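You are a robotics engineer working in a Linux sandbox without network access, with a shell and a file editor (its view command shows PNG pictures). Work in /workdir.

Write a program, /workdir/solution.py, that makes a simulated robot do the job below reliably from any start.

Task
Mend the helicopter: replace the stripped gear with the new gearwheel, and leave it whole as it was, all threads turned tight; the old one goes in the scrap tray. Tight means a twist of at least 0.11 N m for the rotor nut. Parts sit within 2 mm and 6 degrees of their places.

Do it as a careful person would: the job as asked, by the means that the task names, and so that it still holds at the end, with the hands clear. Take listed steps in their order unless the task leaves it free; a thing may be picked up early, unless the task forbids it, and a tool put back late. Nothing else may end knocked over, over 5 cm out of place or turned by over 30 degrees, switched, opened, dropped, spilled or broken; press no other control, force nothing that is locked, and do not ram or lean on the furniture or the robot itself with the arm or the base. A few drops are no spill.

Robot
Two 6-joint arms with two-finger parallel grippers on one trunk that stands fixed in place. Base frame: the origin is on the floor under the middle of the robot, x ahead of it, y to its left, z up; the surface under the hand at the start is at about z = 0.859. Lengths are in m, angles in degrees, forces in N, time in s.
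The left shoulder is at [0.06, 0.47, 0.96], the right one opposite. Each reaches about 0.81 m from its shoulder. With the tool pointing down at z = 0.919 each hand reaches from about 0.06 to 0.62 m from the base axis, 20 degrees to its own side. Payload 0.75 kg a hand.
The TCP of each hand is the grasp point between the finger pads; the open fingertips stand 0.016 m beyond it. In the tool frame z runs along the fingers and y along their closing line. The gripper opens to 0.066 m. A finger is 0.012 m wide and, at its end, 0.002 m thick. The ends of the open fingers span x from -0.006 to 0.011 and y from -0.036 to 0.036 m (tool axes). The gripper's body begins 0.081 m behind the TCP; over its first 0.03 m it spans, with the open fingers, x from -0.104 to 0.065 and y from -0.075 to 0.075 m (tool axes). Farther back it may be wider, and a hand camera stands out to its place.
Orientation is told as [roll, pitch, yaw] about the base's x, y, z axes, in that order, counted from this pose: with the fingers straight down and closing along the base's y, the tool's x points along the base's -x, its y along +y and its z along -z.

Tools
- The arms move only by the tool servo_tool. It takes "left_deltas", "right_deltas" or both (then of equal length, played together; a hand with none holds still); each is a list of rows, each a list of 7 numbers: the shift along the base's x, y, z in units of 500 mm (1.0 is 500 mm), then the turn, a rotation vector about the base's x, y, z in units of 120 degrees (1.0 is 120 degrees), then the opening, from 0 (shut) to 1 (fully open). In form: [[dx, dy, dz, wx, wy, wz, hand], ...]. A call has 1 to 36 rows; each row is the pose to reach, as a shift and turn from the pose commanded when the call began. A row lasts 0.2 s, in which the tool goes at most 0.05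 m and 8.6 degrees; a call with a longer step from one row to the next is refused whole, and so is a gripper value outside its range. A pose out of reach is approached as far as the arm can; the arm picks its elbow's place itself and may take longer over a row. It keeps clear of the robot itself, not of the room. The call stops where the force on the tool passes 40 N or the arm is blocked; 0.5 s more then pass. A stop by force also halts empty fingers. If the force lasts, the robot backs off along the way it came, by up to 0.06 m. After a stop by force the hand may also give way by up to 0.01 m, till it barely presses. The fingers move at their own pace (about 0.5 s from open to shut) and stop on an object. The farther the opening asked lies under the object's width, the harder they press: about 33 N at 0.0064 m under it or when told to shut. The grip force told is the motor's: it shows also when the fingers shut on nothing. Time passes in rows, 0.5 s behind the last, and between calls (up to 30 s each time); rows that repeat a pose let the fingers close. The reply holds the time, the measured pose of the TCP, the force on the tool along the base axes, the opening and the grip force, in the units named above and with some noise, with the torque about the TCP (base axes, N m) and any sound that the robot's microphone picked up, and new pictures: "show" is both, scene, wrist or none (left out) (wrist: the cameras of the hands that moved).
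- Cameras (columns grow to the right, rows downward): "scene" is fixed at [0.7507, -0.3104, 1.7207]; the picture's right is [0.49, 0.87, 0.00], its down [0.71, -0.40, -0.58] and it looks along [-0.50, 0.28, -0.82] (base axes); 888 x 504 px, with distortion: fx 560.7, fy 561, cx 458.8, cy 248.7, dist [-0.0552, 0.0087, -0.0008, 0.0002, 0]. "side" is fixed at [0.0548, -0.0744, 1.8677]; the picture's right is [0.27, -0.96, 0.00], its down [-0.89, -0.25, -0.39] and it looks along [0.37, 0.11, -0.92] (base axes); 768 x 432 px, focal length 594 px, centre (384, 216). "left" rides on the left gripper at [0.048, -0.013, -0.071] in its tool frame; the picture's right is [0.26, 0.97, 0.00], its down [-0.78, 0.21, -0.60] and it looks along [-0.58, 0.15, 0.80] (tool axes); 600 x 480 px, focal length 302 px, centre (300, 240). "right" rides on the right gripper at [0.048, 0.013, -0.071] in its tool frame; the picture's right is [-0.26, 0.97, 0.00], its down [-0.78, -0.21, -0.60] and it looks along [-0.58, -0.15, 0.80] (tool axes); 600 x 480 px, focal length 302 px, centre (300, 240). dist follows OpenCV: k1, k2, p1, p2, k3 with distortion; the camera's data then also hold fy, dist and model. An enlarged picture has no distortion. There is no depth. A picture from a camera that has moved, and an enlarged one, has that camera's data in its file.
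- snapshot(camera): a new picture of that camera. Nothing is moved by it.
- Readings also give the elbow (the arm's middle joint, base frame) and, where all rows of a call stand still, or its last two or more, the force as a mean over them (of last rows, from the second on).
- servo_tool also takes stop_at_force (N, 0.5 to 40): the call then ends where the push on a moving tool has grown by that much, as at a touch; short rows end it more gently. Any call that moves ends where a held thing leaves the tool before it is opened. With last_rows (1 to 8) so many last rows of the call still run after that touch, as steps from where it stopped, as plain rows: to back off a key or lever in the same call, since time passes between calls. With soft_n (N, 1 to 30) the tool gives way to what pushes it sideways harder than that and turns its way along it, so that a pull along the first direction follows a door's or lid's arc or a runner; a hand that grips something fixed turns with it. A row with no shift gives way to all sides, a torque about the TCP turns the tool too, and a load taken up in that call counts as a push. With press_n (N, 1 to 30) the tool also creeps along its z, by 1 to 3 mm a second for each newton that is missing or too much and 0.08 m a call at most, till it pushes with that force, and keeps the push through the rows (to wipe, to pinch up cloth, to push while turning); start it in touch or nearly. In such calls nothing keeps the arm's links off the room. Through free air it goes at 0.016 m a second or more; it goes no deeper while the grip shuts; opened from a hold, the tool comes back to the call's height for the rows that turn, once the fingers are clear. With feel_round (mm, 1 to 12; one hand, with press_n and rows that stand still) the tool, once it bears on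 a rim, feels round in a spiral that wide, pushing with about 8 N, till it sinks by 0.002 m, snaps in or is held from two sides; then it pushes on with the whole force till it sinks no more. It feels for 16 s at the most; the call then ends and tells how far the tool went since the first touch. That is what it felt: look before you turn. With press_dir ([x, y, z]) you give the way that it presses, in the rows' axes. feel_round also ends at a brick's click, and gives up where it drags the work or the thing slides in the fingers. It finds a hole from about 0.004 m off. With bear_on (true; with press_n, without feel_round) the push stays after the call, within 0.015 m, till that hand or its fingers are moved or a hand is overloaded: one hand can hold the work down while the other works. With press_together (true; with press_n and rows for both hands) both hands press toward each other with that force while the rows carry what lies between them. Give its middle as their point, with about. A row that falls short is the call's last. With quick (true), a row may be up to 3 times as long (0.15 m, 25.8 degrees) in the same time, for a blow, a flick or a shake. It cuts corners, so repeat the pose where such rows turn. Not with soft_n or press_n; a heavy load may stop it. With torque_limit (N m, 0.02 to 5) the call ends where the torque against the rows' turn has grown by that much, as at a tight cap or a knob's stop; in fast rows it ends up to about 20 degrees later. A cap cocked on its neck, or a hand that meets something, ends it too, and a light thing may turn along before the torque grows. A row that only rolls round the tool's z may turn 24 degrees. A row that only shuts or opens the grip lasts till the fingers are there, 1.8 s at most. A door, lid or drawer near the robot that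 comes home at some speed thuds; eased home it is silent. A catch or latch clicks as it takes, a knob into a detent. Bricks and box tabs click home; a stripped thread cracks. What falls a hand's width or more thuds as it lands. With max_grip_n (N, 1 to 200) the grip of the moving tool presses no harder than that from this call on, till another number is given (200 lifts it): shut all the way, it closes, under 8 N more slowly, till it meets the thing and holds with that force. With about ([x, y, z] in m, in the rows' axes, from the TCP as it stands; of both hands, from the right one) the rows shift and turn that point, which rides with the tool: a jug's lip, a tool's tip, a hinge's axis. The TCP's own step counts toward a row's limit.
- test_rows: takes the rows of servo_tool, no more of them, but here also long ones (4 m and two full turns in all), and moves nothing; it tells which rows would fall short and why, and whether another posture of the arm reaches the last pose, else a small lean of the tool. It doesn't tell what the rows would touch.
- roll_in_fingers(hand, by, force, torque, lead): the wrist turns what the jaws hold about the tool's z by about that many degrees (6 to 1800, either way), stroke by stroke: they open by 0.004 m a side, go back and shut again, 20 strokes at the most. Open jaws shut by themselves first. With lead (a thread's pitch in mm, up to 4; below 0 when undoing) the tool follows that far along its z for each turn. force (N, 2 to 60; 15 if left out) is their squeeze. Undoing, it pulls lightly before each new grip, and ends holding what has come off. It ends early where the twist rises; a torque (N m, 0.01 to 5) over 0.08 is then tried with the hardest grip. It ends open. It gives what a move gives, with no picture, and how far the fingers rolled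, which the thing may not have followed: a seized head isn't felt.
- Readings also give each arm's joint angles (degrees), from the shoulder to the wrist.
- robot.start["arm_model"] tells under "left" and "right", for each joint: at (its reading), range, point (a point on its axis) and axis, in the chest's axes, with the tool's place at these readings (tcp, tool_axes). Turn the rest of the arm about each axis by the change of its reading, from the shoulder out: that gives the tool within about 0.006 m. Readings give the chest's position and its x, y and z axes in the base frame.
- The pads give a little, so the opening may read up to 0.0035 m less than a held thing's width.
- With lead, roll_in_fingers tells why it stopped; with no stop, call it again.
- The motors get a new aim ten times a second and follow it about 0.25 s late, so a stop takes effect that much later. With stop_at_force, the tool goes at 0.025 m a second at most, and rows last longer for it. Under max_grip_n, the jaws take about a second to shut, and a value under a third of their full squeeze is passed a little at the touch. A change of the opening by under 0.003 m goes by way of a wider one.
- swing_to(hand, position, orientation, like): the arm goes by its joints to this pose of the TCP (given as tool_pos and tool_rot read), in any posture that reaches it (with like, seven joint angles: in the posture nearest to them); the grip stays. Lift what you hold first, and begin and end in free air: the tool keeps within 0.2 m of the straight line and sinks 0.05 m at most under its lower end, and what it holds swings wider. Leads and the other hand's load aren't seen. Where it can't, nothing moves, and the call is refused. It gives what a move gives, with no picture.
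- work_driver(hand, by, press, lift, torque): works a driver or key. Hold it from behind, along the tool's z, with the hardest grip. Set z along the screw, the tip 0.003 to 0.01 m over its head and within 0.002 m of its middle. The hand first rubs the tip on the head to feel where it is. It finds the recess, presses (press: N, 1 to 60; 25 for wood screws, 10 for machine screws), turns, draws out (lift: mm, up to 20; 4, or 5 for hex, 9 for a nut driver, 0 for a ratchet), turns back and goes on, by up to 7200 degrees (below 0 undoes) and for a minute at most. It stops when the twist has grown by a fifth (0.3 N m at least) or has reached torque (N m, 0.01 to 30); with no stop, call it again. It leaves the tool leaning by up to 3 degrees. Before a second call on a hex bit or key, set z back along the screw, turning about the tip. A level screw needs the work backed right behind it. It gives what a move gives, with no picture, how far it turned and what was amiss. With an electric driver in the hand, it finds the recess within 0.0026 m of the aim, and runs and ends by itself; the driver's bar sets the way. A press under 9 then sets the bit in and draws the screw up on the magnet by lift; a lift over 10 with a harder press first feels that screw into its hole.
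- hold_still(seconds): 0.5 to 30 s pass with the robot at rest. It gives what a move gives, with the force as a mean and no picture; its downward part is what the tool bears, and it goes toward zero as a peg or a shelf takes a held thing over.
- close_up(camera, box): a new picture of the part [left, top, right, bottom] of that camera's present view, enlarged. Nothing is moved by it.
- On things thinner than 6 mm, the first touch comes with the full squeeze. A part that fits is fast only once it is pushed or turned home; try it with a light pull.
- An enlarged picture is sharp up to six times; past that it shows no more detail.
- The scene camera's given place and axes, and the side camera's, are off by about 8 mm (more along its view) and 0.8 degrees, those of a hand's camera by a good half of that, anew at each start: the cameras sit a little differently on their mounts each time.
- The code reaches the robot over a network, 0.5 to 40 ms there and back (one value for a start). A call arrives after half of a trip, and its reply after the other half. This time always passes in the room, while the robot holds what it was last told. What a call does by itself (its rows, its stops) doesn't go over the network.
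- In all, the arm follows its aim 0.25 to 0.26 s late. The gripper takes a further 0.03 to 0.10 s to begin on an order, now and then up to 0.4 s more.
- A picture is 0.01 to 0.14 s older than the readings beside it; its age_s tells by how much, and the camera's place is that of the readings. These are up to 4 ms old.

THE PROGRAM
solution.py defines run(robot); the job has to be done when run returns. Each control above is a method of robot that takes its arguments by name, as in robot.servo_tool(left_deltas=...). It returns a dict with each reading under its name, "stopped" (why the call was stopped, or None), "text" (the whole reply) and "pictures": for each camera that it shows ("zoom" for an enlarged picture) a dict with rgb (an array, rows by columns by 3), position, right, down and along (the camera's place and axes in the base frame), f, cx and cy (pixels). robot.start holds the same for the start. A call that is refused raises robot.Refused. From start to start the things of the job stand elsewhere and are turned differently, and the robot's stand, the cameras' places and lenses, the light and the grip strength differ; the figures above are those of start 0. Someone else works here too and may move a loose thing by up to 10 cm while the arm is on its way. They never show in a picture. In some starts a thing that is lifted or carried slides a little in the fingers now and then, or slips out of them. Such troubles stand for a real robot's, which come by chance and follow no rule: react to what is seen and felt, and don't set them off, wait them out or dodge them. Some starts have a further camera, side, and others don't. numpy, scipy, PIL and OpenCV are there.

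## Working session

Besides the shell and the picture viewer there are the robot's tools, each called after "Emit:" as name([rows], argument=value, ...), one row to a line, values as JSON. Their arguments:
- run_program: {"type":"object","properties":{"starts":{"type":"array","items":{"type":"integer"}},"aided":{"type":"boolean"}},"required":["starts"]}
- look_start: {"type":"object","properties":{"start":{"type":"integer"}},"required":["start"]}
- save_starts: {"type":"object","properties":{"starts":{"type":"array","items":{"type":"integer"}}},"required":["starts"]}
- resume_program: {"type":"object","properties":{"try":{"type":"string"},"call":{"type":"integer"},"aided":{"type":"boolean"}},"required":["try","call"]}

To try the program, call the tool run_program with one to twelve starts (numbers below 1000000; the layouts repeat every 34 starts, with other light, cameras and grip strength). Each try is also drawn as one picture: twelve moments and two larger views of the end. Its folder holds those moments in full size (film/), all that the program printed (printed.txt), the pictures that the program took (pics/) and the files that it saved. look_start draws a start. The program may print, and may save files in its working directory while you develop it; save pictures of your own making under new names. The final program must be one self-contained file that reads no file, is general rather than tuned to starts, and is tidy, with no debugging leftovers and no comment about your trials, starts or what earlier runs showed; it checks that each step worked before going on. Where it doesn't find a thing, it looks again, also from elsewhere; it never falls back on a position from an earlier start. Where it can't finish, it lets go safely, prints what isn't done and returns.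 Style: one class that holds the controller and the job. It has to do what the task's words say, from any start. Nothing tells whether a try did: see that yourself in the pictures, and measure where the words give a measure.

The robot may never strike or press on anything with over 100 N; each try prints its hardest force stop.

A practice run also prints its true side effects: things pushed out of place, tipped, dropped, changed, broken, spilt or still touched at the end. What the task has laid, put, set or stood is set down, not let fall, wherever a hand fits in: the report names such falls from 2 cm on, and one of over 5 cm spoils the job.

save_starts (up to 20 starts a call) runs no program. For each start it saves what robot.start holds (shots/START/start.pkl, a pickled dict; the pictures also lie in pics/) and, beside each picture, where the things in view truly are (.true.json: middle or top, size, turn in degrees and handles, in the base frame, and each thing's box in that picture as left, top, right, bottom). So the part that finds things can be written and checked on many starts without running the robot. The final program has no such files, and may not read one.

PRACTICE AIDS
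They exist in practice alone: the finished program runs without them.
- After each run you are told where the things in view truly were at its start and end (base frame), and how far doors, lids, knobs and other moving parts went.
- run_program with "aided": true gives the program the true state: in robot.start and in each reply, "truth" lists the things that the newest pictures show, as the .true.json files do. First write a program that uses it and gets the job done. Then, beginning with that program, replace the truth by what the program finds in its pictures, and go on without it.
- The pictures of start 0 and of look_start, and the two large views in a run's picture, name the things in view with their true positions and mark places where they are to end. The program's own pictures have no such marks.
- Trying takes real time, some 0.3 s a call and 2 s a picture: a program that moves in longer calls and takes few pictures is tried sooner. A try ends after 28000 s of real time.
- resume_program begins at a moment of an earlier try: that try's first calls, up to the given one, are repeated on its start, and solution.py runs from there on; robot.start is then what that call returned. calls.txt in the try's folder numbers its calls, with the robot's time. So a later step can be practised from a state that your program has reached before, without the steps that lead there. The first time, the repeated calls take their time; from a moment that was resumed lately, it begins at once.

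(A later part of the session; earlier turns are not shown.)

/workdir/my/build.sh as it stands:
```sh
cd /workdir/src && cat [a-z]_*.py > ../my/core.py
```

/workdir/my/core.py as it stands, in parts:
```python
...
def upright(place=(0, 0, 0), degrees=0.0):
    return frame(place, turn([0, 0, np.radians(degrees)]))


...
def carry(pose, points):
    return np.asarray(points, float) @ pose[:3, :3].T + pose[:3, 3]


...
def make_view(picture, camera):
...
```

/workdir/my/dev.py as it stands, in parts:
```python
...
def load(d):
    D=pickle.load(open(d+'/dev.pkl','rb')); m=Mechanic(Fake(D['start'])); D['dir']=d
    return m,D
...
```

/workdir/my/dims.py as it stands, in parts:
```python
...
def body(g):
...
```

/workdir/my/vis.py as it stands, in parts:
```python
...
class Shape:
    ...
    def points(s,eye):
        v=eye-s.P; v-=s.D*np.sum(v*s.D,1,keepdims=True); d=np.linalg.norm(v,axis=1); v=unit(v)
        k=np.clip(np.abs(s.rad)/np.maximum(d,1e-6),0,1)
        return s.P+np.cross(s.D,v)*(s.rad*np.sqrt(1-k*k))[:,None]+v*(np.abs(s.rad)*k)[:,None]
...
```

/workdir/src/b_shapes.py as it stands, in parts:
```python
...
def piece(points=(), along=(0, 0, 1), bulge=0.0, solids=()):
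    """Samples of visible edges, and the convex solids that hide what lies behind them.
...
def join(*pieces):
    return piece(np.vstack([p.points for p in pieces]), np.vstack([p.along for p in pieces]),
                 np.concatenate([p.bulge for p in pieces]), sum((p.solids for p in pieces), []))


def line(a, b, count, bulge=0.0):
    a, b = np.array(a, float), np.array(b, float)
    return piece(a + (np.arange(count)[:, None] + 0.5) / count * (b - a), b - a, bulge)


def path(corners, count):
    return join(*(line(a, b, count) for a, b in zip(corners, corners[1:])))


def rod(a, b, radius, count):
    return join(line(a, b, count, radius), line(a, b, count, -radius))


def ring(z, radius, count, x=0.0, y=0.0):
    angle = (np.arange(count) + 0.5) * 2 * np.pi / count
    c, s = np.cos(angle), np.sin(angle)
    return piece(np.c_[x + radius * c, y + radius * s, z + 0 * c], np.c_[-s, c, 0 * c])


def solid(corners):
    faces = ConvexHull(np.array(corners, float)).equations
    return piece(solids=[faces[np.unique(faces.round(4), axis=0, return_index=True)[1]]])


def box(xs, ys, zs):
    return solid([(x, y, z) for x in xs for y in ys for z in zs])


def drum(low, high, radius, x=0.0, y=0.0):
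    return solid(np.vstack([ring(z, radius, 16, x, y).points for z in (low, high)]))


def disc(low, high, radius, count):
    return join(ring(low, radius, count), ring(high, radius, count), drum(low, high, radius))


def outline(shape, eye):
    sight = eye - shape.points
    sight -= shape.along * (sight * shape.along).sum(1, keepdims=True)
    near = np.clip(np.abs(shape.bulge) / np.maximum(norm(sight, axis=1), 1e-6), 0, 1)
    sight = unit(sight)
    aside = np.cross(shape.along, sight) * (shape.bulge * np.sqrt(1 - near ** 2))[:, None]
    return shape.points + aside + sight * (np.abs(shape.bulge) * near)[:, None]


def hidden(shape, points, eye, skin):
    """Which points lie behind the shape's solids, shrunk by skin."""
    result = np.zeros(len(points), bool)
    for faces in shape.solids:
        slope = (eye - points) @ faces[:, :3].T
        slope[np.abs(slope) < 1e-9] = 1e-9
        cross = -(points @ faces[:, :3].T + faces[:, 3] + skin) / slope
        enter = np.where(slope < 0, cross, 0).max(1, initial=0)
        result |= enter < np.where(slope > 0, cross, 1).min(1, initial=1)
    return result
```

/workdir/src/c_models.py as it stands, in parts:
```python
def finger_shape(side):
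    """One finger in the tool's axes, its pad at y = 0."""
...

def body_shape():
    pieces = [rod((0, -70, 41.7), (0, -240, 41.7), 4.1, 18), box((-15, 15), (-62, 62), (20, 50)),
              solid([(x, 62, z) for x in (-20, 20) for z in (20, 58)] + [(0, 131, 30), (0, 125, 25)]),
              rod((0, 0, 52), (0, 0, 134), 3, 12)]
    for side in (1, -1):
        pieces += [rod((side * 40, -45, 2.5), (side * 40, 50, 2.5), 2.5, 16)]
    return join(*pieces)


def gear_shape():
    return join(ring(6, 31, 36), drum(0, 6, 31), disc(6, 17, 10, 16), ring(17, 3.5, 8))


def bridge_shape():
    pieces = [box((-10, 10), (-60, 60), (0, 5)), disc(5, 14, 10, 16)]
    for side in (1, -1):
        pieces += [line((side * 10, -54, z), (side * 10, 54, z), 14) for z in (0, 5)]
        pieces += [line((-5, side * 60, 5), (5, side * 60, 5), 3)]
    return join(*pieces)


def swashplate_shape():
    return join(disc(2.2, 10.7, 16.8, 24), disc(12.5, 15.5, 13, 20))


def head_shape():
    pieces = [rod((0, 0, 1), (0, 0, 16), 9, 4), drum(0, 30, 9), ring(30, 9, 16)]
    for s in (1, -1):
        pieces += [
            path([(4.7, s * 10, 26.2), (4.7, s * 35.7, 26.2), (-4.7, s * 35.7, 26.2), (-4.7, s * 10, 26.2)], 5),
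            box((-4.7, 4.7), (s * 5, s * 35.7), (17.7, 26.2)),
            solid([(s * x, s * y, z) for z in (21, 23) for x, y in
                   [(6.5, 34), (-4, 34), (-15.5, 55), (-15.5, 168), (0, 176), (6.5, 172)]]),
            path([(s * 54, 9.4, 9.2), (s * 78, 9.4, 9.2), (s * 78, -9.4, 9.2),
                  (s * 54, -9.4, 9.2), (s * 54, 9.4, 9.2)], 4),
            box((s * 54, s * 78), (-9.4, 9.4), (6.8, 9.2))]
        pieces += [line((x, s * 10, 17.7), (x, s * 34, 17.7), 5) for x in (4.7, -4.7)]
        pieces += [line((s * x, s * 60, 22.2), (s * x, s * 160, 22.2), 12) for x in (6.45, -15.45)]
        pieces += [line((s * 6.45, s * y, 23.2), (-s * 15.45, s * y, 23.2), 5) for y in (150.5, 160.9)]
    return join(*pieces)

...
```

```bash
cd /workdir && python3 - <<'E'
p='src/b_shapes.py'; s=open(p).read()
s=s.replace('''def solid(corners):
    faces = ConvexHull(np.array(corners, float)).equations
    return piece(solids=[faces[np.unique(faces.round(4), axis=0, return_index=True)[1]]])
''','''def ball(centre, radius):
    return join(*(rod(centre - way, centre + way, radius, 1) for way in 0.1 * np.eye(3)[:2]))


def solid(corners):
    corners = np.array(corners, float)
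    faces = ConvexHull(corners).equations
    faces = faces[np.unique(faces.round(4), axis=0, return_index=True)[1]]
    return piece(solids=[SimpleNamespace(corners=corners, faces=faces)])
''').replace("    for faces in shape.solids:\n","    for faces in (body.faces for body in shape.solids):\n")
s=s.replace('''def disc(low, high, radius, count):''','''def disc(low, high, radius, count):''')
s=s.replace('''def outline(''','''def bulk(shape):
    """Points that together span the shape."""
    return np.vstack([shape.points] + [body.corners for body in shape.solids])


def outline(''')
open(p,'w').write(s)
s=open('src/c_models.py').read()
a=s.index('def body_shape')
s=s[:a]+'''def body_shape():
    """The airframe: the origin is on the bench under the mast, the nose along +y."""
    canopy = [(0, 62, 64), (10, 62, 61), (18, 62, 53), (20, 62, 43), (10, 62, 25), (0, 80, 64),
              (12, 80, 60), (22, 80, 43), (10, 80, 22), (12, 115, 38), (0, 131, 33)]
    flank = [(62, 21), (62, 52), (-64, 52), (-64, 36), (-40, 21)]
    pieces = [
        rod((0, -70, 42.2), (0, -240, 42.2), 4.1, 16), box((-16, 4), (-280, -235), (15, 90)),
        rod((0, 0, 54), (0, 0, 131), 2.95, 12), ring(MAST_TOP, 2, 8), drum(52, MAST_TOP, 2.8),
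        line((-13.8, -63.9, 52), (13.8, -63.9, 52), 5), ring(60, 4.2, 10, 0, 37),
        solid([(x, y, z) for x in (-14, 14) for y, z in flank]),
        solid([(s * x, y, z) for s in (1, -1) for x, y, z in canopy])]
    for s in (1, -1):
        pieces += [
            rod((s * 40, -55, 2.5), (s * 40, 68, 2.5), 2.5, 14),
            line((s * 13.8, -63.9, 52), (s * 13.8, 60, 52), 14),
            line((s * 13.8, -40, 20.7), (s * 13.8, 60, 20.7), 10),
            line((s * 13.8, -63.9, 36), (s * 13.8, -40, 20.7), 3),
            rod((0, s * 52, 54), (0, s * 52, 68), 4.5, 3), drum(52, 70, 4.5, 0, s * 52),
            ring(70, 4.5, 10, 0, s * 52), ring(PIN_TOP, 2.2, 6, 0, s * 52),
            path([(s * x, 62.5, z) for x, z in [(0, 64.4), (10.4, 61.4), (18.2, 52.8), (20.5, 43)]], 3),
            path([(s * x, 80, z) for x, z in [(0, 63.7), (10.9, 60.7), (19, 52)]], 3)]
        for y in (-32.3, 45.6):
            pieces += [rod((s * 17, y, 22.2), (s * 29, y, 19.9), 2, 2),
                       rod((s * 31, y, 19), (s * 38, y, 10.3), 2, 2)]
    return join(*pieces)


def gear_shape():
    holes = [ring(7.2, 4.45, 8, x, y) for x, y, _ in ring(0, 20.4, 6).points]
    return join(ring(0, 31.7, 30), ring(7.2, 31.7, 30), drum(0, 7.2, 30.5),
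                disc(7.2, 17, 9.9, 16), ring(17, 3.3, 8), *holes)


def bridge_shape():
    pieces = [box((-10, 10), (-58, 58), (0, 4.8)), disc(4.8, 14, 10, 16), ring(14, 3.35, 8)]
    for s in (1, -1):
        pieces += [line((s * 10, -54, z), (s * 10, 54, z), 14) for z in (0, 4.8)]
        pieces += [path([(x, s * y, 4.8) for x, y in [(-10, 56.2), (-6.2, 60.1), (6.2, 60.1), (10, 56.2)]], 2),
                   ring(4.8, 2.8, 6, 0, s * 52.1)]
    return join(*pieces)


def swashplate_shape():
    links = [ball(centre, 2.2) for centre in ring(6.8, 20.9, 6).points[::2]]
    return join(disc(2.4, 10.8, 16.8, 24), ring(16, 13, 20), drum(12.5, 16, 13),
                ring(18, 8, 14), drum(16, 18, 8), ring(18, 3.35, 8), *links)


def head_shape():
    blade = [(6.5, 34), (-4, 34), (-15.5, 60), (-15.5, 168), (0, 176), (6.5, 172)]
    pieces = [rod((0, 0, 1), (0, 0, 16), 8.9, 4), disc(0, 30, 8.9, 16), ring(30, 3.35, 8)]
    for s in (1, -1):
        grip = [(4.7, 10), (4.7, 35.7), (-4.7, 35.7), (-4.7, 10)]
        paddle = [(53.9, 9.35), (77.8, 9.35), (77.8, -9.35), (53.9, -9.35), (53.9, 9.35)]
        pieces += [
            path([(x, s * y, 26.1) for x, y in grip], 4), box((-4.7, 4.7), (s * 5, s * 35.7), (18, 26.1)),
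            path([(s * x, y, 9.4) for x, y in paddle], 4), box((s * 54, s * 78), (-9.4, 9.4), (6.8, 9.4)),
            solid([(s * x, s * y, z) for z in (21, 23) for x, y in blade])]
        pieces += [line((x, s * 10, 18), (x, s * 34, 18), 4) for x in (4.7, -4.7)]
        pieces += [line((s * x, s * 62, 22.2), (s * x, s * 160, 22.2), 10) for x in (6.5, -15.45)]
        pieces += [line((s * 6.5, s * y, 23.2), (-s * 15.45, s * y, 23.2), 4) for y in (150.6, 160.8)]
    return join(*pieces)


def nut_shape():
    return join(disc(4.6, 13, 12.65, 24), ring(13, 3.4, 10), rod((0, 0, 5), (0, 0, 12), 12.65, 2))


def tray_shape():
    wall = join(line((55, -44, 26), (55, 44, 26), 10), line((52, -44, 26), (52, 44, 26), 10),
                line((55, -44, 0), (55, 44, 0), 6))
    quarters = [upright(degrees=degrees) for degrees in (0, 90, 180, 270)]
    corners = box((52, 55), (-52, 52), (0, 26)).solids[0].corners
    return join(*(join(piece(carry(q, wall.points), carry(q, wall.along)), solid(carry(q, corners)))
                  for q in quarters))


def thing(shape, colour, paint, level, period, **more):
    """paint: points that show the colour; level: the height of its plainest outline;
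    period: the turn in degrees after which it looks the same."""
    return SimpleNamespace(shape=shape, colour=colour, paint=np.array(paint, float),
                           level=level, period=period, **more)


MAST_TOP, PIN_TOP = 141.0, 80.0
# seat: the height of a part's foot on the mast; grip: that of the fingertips over its foot;
# across: its width there; square: the jaws must close along its x.
THINGS = {
    "helicopter": thing(body_shape(), "yellow", line((-9, 71, 63), (9, 71, 63), 5).points, 50, 360),
    "scrap tray": thing(tray_shape(), "red", ring(26, 25, 8).points, 26, 90),
    "old gear": thing(gear_shape(), "yellow", ring(7.2, 13.5, 12).points, 7, 60,
                      seat=52, grip=9.5, across=20, square=False),
    "new gear": thing(gear_shape(), "plain", ring(7.2, 13.5, 12).points, 7, 60,
                      seat=52, grip=9.5, across=20, square=False),
    "bridge": thing(bridge_shape(), "plain", line((0, -48, 5), (0, 48, 5), 8).points, 5, 180,
                    seat=70, grip=2.5, across=20, square=True),
    "swashplate": thing(swashplate_shape(), "blue", ring(10.8, 15.3, 12).points, 13, 120,
                        seat=84, grip=3.5, across=33.6, square=True),
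    "rotor head": thing(head_shape(), "blue", [(0, y, 26.1) for y in (-25, -20, -15, 15, 20, 25)], 24, 180,
                        seat=102, grip=14, across=18, square=True),
    "nut": thing(nut_shape(), "red", ring(13, 8, 8).points, 13, 0,
                 seat=132, grip=2.5, across=25, square=False),
}
SHAPES = {name: about.shape for name, about in THINGS.items()}
SHAPES.update({f"{side} finger {s}": finger_shape(s) for side in ("left", "right") for s in (1, -1)})
FINGERTIP = np.array([2.0, 0.0, 16.0])

'''
open('src/c_models.py','w').write(s)
E
bash my/build.sh; cat > /tmp/a.py <<'E'
import sys,json; sys.path.insert(0,'/workdir/my')
from dev import *
N={'nut':'rotor nut','rotor head':'rotor head','old gear':'stripped gear','new gear':'gearwheel','scrap tray':'scrap tray'}
out={}; pos=[]
for i in range(40):
    s=pickle.load(open(f'shots/{i}/start.pkl','rb')); pos.append(np.r_[s['pictures']['scene']['position'],s['pictures']['scene']['f']/1e3])
    for cam in ('scene','side','left','right'):
        v=make_view(s['pictures'][cam],cam); t={x['name']:x for x in json.load(open(f'shots/{i}/pics/000_{cam}.true.json'))['things'] if 'box' in x}
        b=v.tones[v.tones[...,0]>np.percentile(v.tones[...,0],70)]; w=np.median(b,0); out.setdefault('bright '+cam,[]).append(w)
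        if cam!='scene': continue
        for n,k in N.items():
            if k not in t: continue
            l,u,r,d=t[k]['box']; c=v.tones[u:d,l:r].reshape(-1,3)-w
            key={'nut':c[:,1],'scrap tray':c[:,1],'rotor head':-c[:,2],'old gear':c[:,2]-abs(c[:,1]),'new gear':c[:,0]}[n]
            out.setdefault(n,[]).append(c[np.argsort(key)[int(len(c)*{'rotor head':.995,'old gear':.93}.get(n,.75))]])
for k,x in out.items(): print(k,len(x),np.percentile(x,0,axis=0),np.percentile(x,50,axis=0),np.percentile(x,100,axis=0))
print(np.array(pos)[:16].T)
E
python3 /tmp/a.py
```

```text
bright scene 40 [ 5.25 -0.04 -0.03] [5.43 0.03 0.04] [5.55 0.11 0.1 ]
nut 40 [-1.27  0.04 -0.15] [-0.67  0.66  0.22] [0.07 0.72 0.26]
rotor head 40 [-1.11 -0.38 -0.43] [-0.71 -0.2  -0.31] [-0.04 -0.05 -0.18]
old gear 40 [-1.39 -0.02  0.03] [-0.92  0.02  0.09] [-0.29  0.05  0.12]
new gear 40 [-0.29 -0.1  -0.07] [ 0.17 -0.04 -0.04] [0.37 0.01 0.01]
scrap tray 33 [-1.21  0.35  0.08] [-0.57  0.58  0.19] [-0.2   0.7   0.24]
bright side 40 [ 5.23 -0.01 -0.  ] [5.39 0.04 0.04] [5.58 0.12 0.11]
bright left 40 [ 5.26 -0.03 -0.02] [5.47 0.03 0.04] [5.64 0.07 0.08]
bright right 40 [ 5.1  -0.06 -0.04] [5.39 0.01 0.02] [5.64 0.08 0.09]
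[[ 0.75  0.76  0.62  0.69  0.75  0.84 -0.33  0.72  0.65  0.85  0.73  0.8   0.6   0.65 -0.15  0.82]
 [-0.31 -0.41  0.61  0.43  1.1  -0.62  0.36  0.49  0.9   0.23  0.94 -0.06  0.47 -0.52  0.4   0.06]
 [ 1.72  1.79  1.48  1.67  1.7   1.62  1.7   1.53  1.79  1.72  1.63  1.75  1.72  1.71  1.74  1.79]
 [ 0.56  0.64  0.66  0.63  0.66  0.66  0.66  0.62  0.66  0.63  0.66  0.66  0.64  0.54  0.59  0.66]]
```

```bash
cd /workdir && ls && wc -l src/*.py my/*.py && cat src/a_geometry.py src/b_shapes.py
```

```text
my
pics
runs
shots
solution.py
src
start0
   132 src/a_geometry.py
    86 src/b_shapes.py
   120 src/c_models.py
    59 src/d_pictures.py
   357 src/e_class.py
    42 my/ba.py
    41 my/ba0.py
    49 my/base.py
   754 my/core.py
    79 my/dev.py
   102 my/dims.py
    47 my/fing0.py
    23 my/kin.py
    26 my/model0.py
    10 my/mont.py
    15 my/ortho.py
    11 my/plot.py
    15 my/pm.py
    23 my/stiff.py
    15 my/top.py
   134 my/vis.py
  2140 total
"""Replace the stripped main gear of a model helicopter.

Lengths are in mm and angles in radians, except where a name says degrees.
"""
from types import SimpleNamespace

import cv2
import numpy as np
from numpy.linalg import inv, norm, solve
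from scipy.spatial import ConvexHull
from scipy.spatial.transform import Rotation


# ---------------------------------------------------------------- poses

DOWN = np.diag([-1.0, 1.0, -1.0])


def unit(v):
    return v / np.maximum(norm(v, axis=-1, keepdims=True), 1e-12)


def turn(vector):
    return cv2.Rodrigues(np.array(vector, float))[0]


def frame(place=(0, 0, 0), axes=np.eye(3)):
    pose = np.eye(4)
    pose[:3, :3], pose[:3, 3] = axes, place
    return pose


def upright(place=(0, 0, 0), degrees=0.0):
    return frame(place, turn([0, 0, np.radians(degrees)]))


def pointing_down(place, degrees=0.0, lean=0.0):
    """A tool pose; lean tips the fingers the way that the hand camera looks."""
    return upright(place, degrees) @ frame(axes=turn([0, -np.radians(lean), 0]) @ DOWN)


def carry(pose, points):
    return np.asarray(points, float) @ pose[:3, :3].T + pose[:3, 3]


def twist(step):
    return frame(step[:3], turn(step[3:]))


def gap(goal, pose):
    """Shift and rotation vector, along the base axes, from pose to goal."""
    rotation = Rotation.from_matrix(goal[:3, :3] @ pose[:3, :3].T)
    return np.r_[goal[:3, 3] - pose[:3, 3], rotation.as_rotvec()]


def moved(pose, step):
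    return frame(pose[:3, 3] + step[:3], turn(step[3:]) @ pose[:3, :3])


def raised(pose, height):
    return frame((0, 0, height)) @ pose


def adjoint(pose):
    axes = pose[:3, :3]
    return np.block([[axes, np.cross(pose[:3, 3], axes.T).T], [np.zeros((3, 3)), axes]])


def heading(pose):
    return np.degrees(np.arctan2(-pose[0, 1], pose[1, 1]))


def tilt(pose):
    return np.degrees(np.arccos(np.clip(pose[2, 2], -1, 1)))


def wrap(degrees, period=360.0):
    return (degrees + period / 2) % period - period / 2


def spread(mm, degrees):
    return np.r_[np.broadcast_to(mm, 3), np.radians(np.broadcast_to(degrees, 3))]


# ---------------------------------------------------------------- arms

JOINTS = [0, 1, 3, 4, 5, 6]
FRICTION = np.radians([0.25, 0.70, 0.45, 0.20, 0.20, 0.40])
STIFFNESS = np.array([43.0, 265.0, 227.0, 10.0, 37.0, 10.4])  # N m a radian
SAG = np.radians([0.0, 1.0, 0.45, 0.0, 0.0, 0.0])


def make_arm(start, side):
    model = start["arm_model"][side]
    chest = frame(np.array(start["chest position"]) * 1e3, np.array(start["chest axes"]).T)
    axes = Rotation.from_matrix(np.array(model["tool_axes"]).T).as_matrix()
    return SimpleNamespace(
        side=side,
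        at=np.radians(model["at"])[JOINTS],
        limits=np.radians(model["range"])[JOINTS],
        points=carry(chest, np.array(model["point"])[JOINTS] * 1e3),
        axes=unit(np.array(model["axis"])[JOINTS] @ chest[:3, :3].T),
        home=chest @ frame(np.array(model["tcp"]) * 1e3, axes),
        joints=None, aim=None, width=None, opening=1.0,
        offset=np.zeros(6), sag=SAG.copy(), way=np.zeros(6))


def forward(arm, joints):
    """The tool's pose, and each joint's screw about the base origin."""
    pose, axes, points = np.eye(4), [], []
    for axis, point, angle in zip(arm.axes, arm.points, joints - arm.at):
        axes.append(pose[:3, :3] @ axis)
        points.append(carry(pose, point))
        rotation = turn(axis * angle)
        pose = pose @ frame(point - rotation @ point, rotation)
    return pose @ arm.home, np.hstack([np.cross(points, axes), axes]).T


def backward(arm, goal, joints):
    """The joint angles, near the given ones, that come closest to the goal."""
    scale = np.array([1, 1, 1, 200, 200, 200.0])
    for _ in range(40):
        pose, screws = forward(arm, joints)
        error = gap(goal, pose) * scale
        if np.abs(error).max() < 0.005:
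            break
        slope = adjoint(frame(-pose[:3, 3])) @ screws * scale[:, None]
        step = solve(slope.T @ slope + 4 * np.eye(6), slope.T @ error)
        joints = joints + step * min(1, 0.3 / np.abs(step).max())
        joints[2] = max(joints[2], np.radians(8))
    return joints


# ---------------------------------------------------------------- shapes

def piece(points=(), along=(0, 0, 1), bulge=0.0, solids=()):
    """Samples of visible edges, and the convex solids that hide what lies behind them.

    A sample with a bulge lies on the axis of a round rod and stands for its outline.
    """
    points = np.array(points, float).reshape(-1, 3)
    return SimpleNamespace(
        points=points, along=unit(np.broadcast_to(np.array(along, float), points.shape)),
        bulge=np.broadcast_to(bulge, len(points)), solids=list(solids))


def join(*pieces):
    return piece(np.vstack([p.points for p in pieces]), np.vstack([p.along for p in pieces]),
                 np.concatenate([p.bulge for p in pieces]), sum((p.solids for p in pieces), []))


def line(a, b, count, bulge=0.0):
    a, b = np.array(a, float), np.array(b, float)
    return piece(a + (np.arange(count)[:, None] + 0.5) / count * (b - a), b - a, bulge)


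def path(corners, count):
    return join(*(line(a, b, count) for a, b in zip(corners, corners[1:])))


def rod(a, b, radius, count):
    return join(line(a, b, count, radius), line(a, b, count, -radius))


def ring(z, radius, count, x=0.0, y=0.0):
    angle = (np.arange(count) + 0.5) * 2 * np.pi / count
    c, s = np.cos(angle), np.sin(angle)
    return piece(np.c_[x + radius * c, y + radius * s, z + 0 * c], np.c_[-s, c, 0 * c])


def ball(centre, radius):
    return join(*(rod(centre - way, centre + way, radius, 1) for way in 0.1 * np.eye(3)[:2]))


def solid(corners):
    corners = np.array(corners, float)
    faces = ConvexHull(corners).equations
    faces = faces[np.unique(faces.round(4), axis=0, return_index=True)[1]]
    return piece(solids=[SimpleNamespace(corners=corners, faces=faces)])


def box(xs, ys, zs):
    return solid([(x, y, z) for x in xs for y in ys for z in zs])


def drum(low, high, radius, x=0.0, y=0.0):
    return solid(np.vstack([ring(z, radius, 16, x, y).points for z in (low, high)]))


def disc(low, high, radius, count):
    return join(ring(low, radius, count), ring(high, radius, count), drum(low, high, radius))


def bulk(shape):
    """Points that together span the shape."""
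    return np.vstack([shape.points] + [body.corners for body in shape.solids])


def outline(shape, eye):
    sight = eye - shape.points
    sight -= shape.along * (sight * shape.along).sum(1, keepdims=True)
    near = np.clip(np.abs(shape.bulge) / np.maximum(norm(sight, axis=1), 1e-6), 0, 1)
    sight = unit(sight)
    aside = np.cross(shape.along, sight) * (shape.bulge * np.sqrt(1 - near ** 2))[:, None]
    return shape.points + aside + sight * (np.abs(shape.bulge) * near)[:, None]


def hidden(shape, points, eye, skin):
    """Which points lie behind the shape's solids, shrunk by skin."""
    result = np.zeros(len(points), bool)
    for faces in (body.faces for body in shape.solids):
        slope = (eye - points) @ faces[:, :3].T
        slope[np.abs(slope) < 1e-9] = 1e-9
        cross = -(points @ faces[:, :3].T + faces[:, 3] + skin) / slope
        enter = np.where(slope < 0, cross, 0).max(1, initial=0)
        result |= enter < np.where(slope > 0, cross, 1).min(1, initial=1)
    return result
```

```bash
cd /workdir && cat src/c_models.py src/d_pictures.py
```

```text
def finger_shape(side):
    """One finger in the tool's axes, its pad at y = 0."""
    far, near, back = (-1.14, 0, 16), (8.7, 0, 16), (8.7, side * 1.7, 16)
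    far_root, back_root = (-15.1, side * 3.8, -24), (16.8, side * 19.2, -24)
    return join(
        line(far, near, 6), line(far, far_root, 14), line(back, back_root, 14),
        solid([far, near, back, (-1.14, side * 1.7, 16), far_root, back_root,
               (16.8, side * 3.8, -24), (-15.1, side * 19.2, -24)]),
        solid([(x, side * y, -24) for x in (-15.1, 16.8) for y in (3.8, 19.2)]
              + [(x, side * y, -60) for x in (-20, 22) for y in (4, 34)]))


def body_shape():
    """The airframe: the origin is on the bench under the mast, the nose along +y."""
    canopy = [(0, 62, 64), (10, 62, 61), (18, 62, 53), (20, 62, 43), (10, 62, 25), (0, 80, 64),
              (12, 80, 60), (22, 80, 43), (10, 80, 22), (12, 115, 38), (0, 131, 33)]
    flank = [(62, 21), (62, 52), (-64, 52), (-64, 36), (-40, 21)]
    pieces = [
        rod((0, -70, 42.2), (0, -240, 42.2), 4.1, 16), box((-16, 4), (-280, -235), (15, 90)),
        rod((0, 0, 54), (0, 0, 131), 2.95, 12), ring(MAST_TOP, 2, 8), drum(52, MAST_TOP, 2.8),
        line((-13.8, -63.9, 52), (13.8, -63.9, 52), 5), ring(60, 4.2, 10, 0, 37),
        solid([(x, y, z) for x in (-14, 14) for y, z in flank]),
        solid([(s * x, y, z) for s in (1, -1) for x, y, z in canopy])]
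    for s in (1, -1):
        pieces += [
            rod((s * 40, -55, 2.5), (s * 40, 68, 2.5), 2.5, 14),
            line((s * 13.8, -63.9, 52), (s * 13.8, 60, 52), 14),
            line((s * 13.8, -40, 20.7), (s * 13.8, 60, 20.7), 10),
            line((s * 13.8, -63.9, 36), (s * 13.8, -40, 20.7), 3),
            rod((0, s * 52, 54), (0, s * 52, 68), 4.5, 3), drum(52, 70, 4.5, 0, s * 52),
            ring(70, 4.5, 10, 0, s * 52), ring(PIN_TOP, 2.2, 6, 0, s * 52),
            path([(s * x, 62.5, z) for x, z in [(0, 64.4), (10.4, 61.4), (18.2, 52.8), (20.5, 43)]], 3),
            path([(s * x, 80, z) for x, z in [(0, 63.7), (10.9, 60.7), (19, 52)]], 3)]
        for y in (-32.3, 45.6):
            pieces += [rod((s * 17, y, 22.2), (s * 29, y, 19.9), 2, 2),
                       rod((s * 31, y, 19), (s * 38, y, 10.3), 2, 2)]
    return join(*pieces)


def gear_shape():
    holes = [ring(7.2, 4.45, 8, x, y) for x, y, _ in ring(0, 20.4, 6).points]
    return join(ring(0, 31.7, 30), ring(7.2, 31.7, 30), drum(0, 7.2, 30.5),
                disc(7.2, 17, 9.9, 16), ring(17, 3.3, 8), *holes)


def bridge_shape():
    pieces = [box((-10, 10), (-58, 58), (0, 4.8)), disc(4.8, 14, 10, 16), ring(14, 3.35, 8)]
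    for s in (1, -1):
        pieces += [line((s * 10, -54, z), (s * 10, 54, z), 14) for z in (0, 4.8)]
        pieces += [path([(x, s * y, 4.8) for x, y in [(-10, 56.2), (-6.2, 60.1), (6.2, 60.1), (10, 56.2)]], 2),
                   ring(4.8, 2.8, 6, 0, s * 52.1)]
    return join(*pieces)


def swashplate_shape():
    links = [ball(centre, 2.2) for centre in ring(6.8, 20.9, 6).points[::2]]
    return join(disc(2.4, 10.8, 16.8, 24), ring(16, 13, 20), drum(12.5, 16, 13),
                ring(18, 8, 14), drum(16, 18, 8), ring(18, 3.35, 8), *links)


def head_shape():
    blade = [(6.5, 34), (-4, 34), (-15.5, 60), (-15.5, 168), (0, 176), (6.5, 172)]
    pieces = [rod((0, 0, 1), (0, 0, 16), 8.9, 4), disc(0, 30, 8.9, 16), ring(30, 3.35, 8)]
    for s in (1, -1):
        grip = [(4.7, 10), (4.7, 35.7), (-4.7, 35.7), (-4.7, 10)]
        paddle = [(53.9, 9.35), (77.8, 9.35), (77.8, -9.35), (53.9, -9.35), (53.9, 9.35)]
        pieces += [
            path([(x, s * y, 26.1) for x, y in grip], 4), box((-4.7, 4.7), (s * 5, s * 35.7), (18, 26.1)),
            path([(s * x, y, 9.4) for x, y in paddle], 4), box((s * 54, s * 78), (-9.4, 9.4), (6.8, 9.4)),
            solid([(s * x, s * y, z) for z in (21, 23) for x, y in blade])]
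        pieces += [line((x, s * 10, 18), (x, s * 34, 18), 4) for x in (4.7, -4.7)]
        pieces += [line((s * x, s * 62, 22.2), (s * x, s * 160, 22.2), 10) for x in (6.5, -15.45)]
        pieces += [line((s * 6.5, s * y, 23.2), (-s * 15.45, s * y, 23.2), 4) for y in (150.6, 160.8)]
    return join(*pieces)


def nut_shape():
    return join(disc(4.6, 13, 12.65, 24), ring(13, 3.4, 10), rod((0, 0, 5), (0, 0, 12), 12.65, 2))


def tray_shape():
    wall = join(line((55, -44, 26), (55, 44, 26), 10), line((52, -44, 26), (52, 44, 26), 10),
                line((55, -44, 0), (55, 44, 0), 6))
    quarters = [upright(degrees=degrees) for degrees in (0, 90, 180, 270)]
    corners = box((52, 55), (-52, 52), (0, 26)).solids[0].corners
    return join(*(join(piece(carry(q, wall.points), carry(q, wall.along)), solid(carry(q, corners)))
                  for q in quarters))


def thing(shape, colour, paint, level, period, **more):
    """paint: points that show the colour; level: the height of its plainest outline;
    period: the turn in degrees after which it looks the same."""
    return SimpleNamespace(shape=shape, colour=colour, paint=np.array(paint, float),
                           level=level, period=period, **more)


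MAST_TOP, PIN_TOP = 141.0, 80.0
# seat: the height of a part's foot on the mast; grip: that of the fingertips over its foot;
# across: its width there; square: the jaws must close along its x.
THINGS = {
    "helicopter": thing(body_shape(), "yellow", line((-9, 71, 63), (9, 71, 63), 5).points, 50, 360),
    "scrap tray": thing(tray_shape(), "red", ring(26, 25, 8).points, 26, 90),
    "old gear": thing(gear_shape(), "yellow", ring(7.2, 13.5, 12).points, 7, 60,
                      seat=52, grip=9.5, across=20, square=False),
    "new gear": thing(gear_shape(), "plain", ring(7.2, 13.5, 12).points, 7, 60,
                      seat=52, grip=9.5, across=20, square=False),
    "bridge": thing(bridge_shape(), "plain", line((0, -48, 5), (0, 48, 5), 8).points, 5, 180,
                    seat=70, grip=2.5, across=20, square=True),
    "swashplate": thing(swashplate_shape(), "blue", ring(10.8, 15.3, 12).points, 13, 120,
                        seat=84, grip=3.5, across=33.6, square=True),
    "rotor head": thing(head_shape(), "blue", [(0, y, 26.1) for y in (-25, -20, -15, 15, 20, 25)], 24, 180,
                        seat=102, grip=14, across=18, square=True),
    "nut": thing(nut_shape(), "red", ring(13, 8, 8).points, 13, 0,
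                 seat=132, grip=2.5, across=25, square=False),
}
SHAPES = {name: about.shape for name, about in THINGS.items()}
SHAPES.update({f"{side} finger {s}": finger_shape(s) for side in ("left", "right") for s in (1, -1)})
FINGERTIP = np.array([2.0, 0.0, 16.0])


# ---------------------------------------------------------------- pictures

def camera_pose(picture):
    axes = np.array([picture["right"], picture["down"], picture["along"]]).T
    return frame(np.array(picture["position"]) * 1e3, Rotation.from_matrix(axes).as_matrix())


def make_view(picture, camera):
    rgb, f = picture["rgb"], picture["f"]
    centre = np.array([picture["cx"], picture["cy"]]) - 0.5
    if picture.get("dist") is not None:
        lens = np.array([[f, 0, centre[0]], [0, picture.get("fy", f), centre[1]], [0, 0, 1]])
        ideal = np.array([[f, 0, centre[0]], [0, f, centre[1]], [0, 0, 1]])
        rgb = cv2.undistort(rgb, lens, np.array(picture["dist"], float), None, ideal)
    r, g, b = cv2.split(np.log(cv2.GaussianBlur(rgb.astype(np.float32), (0, 0), 0.9) + 40))
    tones = np.dstack([(r + g + b) / 3, r - g, 0.7 * ((r + g) / 2 - b)])
    return SimpleNamespace(camera=camera, rgb=rgb, tones=tones, f=f, centre=centre,
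                           size=np.array(rgb.shape[1::-1]))


def project(view, points):
    return view.centre + view.f * points[..., :2] / np.maximum(points[..., 2:], 1e-3)


def sample(image, pixels, border=cv2.BORDER_REPLICATE):
    pixels = pixels.astype(np.float32)
    return cv2.remap(image, pixels[..., 0], pixels[..., 1], cv2.INTER_LINEAR, borderMode=border)


def steps_along(view, pixels, normals, reach):
    """The strongest colour steps along each normal: their offsets in pixels, and weights."""
    offsets = np.arange(-reach - 2.0, reach + 2.5)
    rays = pixels[:, None] + offsets[None, :, None] * normals[:, None]
    aside = normals[:, None, ::-1] * [1, -1]
    profile = sum(sample(view.tones, rays + k * aside) for k in (-1.5, 0, 1.5)) / 3
    slope = norm(profile[:, 2:] - profile[:, :-2], axis=2) / 2
    a, b, c = slope[:, :-2], slope[:, 1:-1], slope[:, 2:]
    peaks = np.where((b > a) & (b >= c), b, 0)
    places = offsets[2:-2] + np.clip((a - c) / np.minimum(2 * (a - 2 * b + c), -1e-9), -0.5, 0.5)
    best = np.argsort(-peaks, axis=1)[:, :4]
    peaks = np.take_along_axis(peaks, best, 1)
    weights = np.clip((peaks - 0.008) / 0.03, 0, 1) * (0.5 + 0.5 * np.clip(peaks / 0.15, 0, 1))
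    return np.take_along_axis(places, best, 1), weights


def edge_maps(view, width):
    """For eight directions, how much like an edge the picture is about each pixel."""
    gx, gy = cv2.Sobel(view.tones, -1, 1, 0) / 8, cv2.Sobel(view.tones, -1, 0, 1) / 8
    xx, xy, yy = (gx * gx).sum(2), (gx * gy).sum(2), (gy * gy).sum(2)
    strength = np.clip((np.sqrt(xx + yy) - 0.008) / 0.04, 0, 1)
    maps = []
    for angle in np.arange(8) * np.pi / 8:
        c, s = float(np.cos(angle)), float(np.sin(angle))
        edge = ((c * c * xx + 2 * c * s * xy + s * s * yy) / (xx + yy + 1e-9)) ** 3 * strength
        edge = cv2.GaussianBlur(cv2.dilate(edge, np.ones((2 * width + 1,) * 2)), (0, 0), max(width, 0.7))
        maps.append(edge - 0.7 * cv2.blur(edge, (41, 41)))
    return np.array(maps)
```

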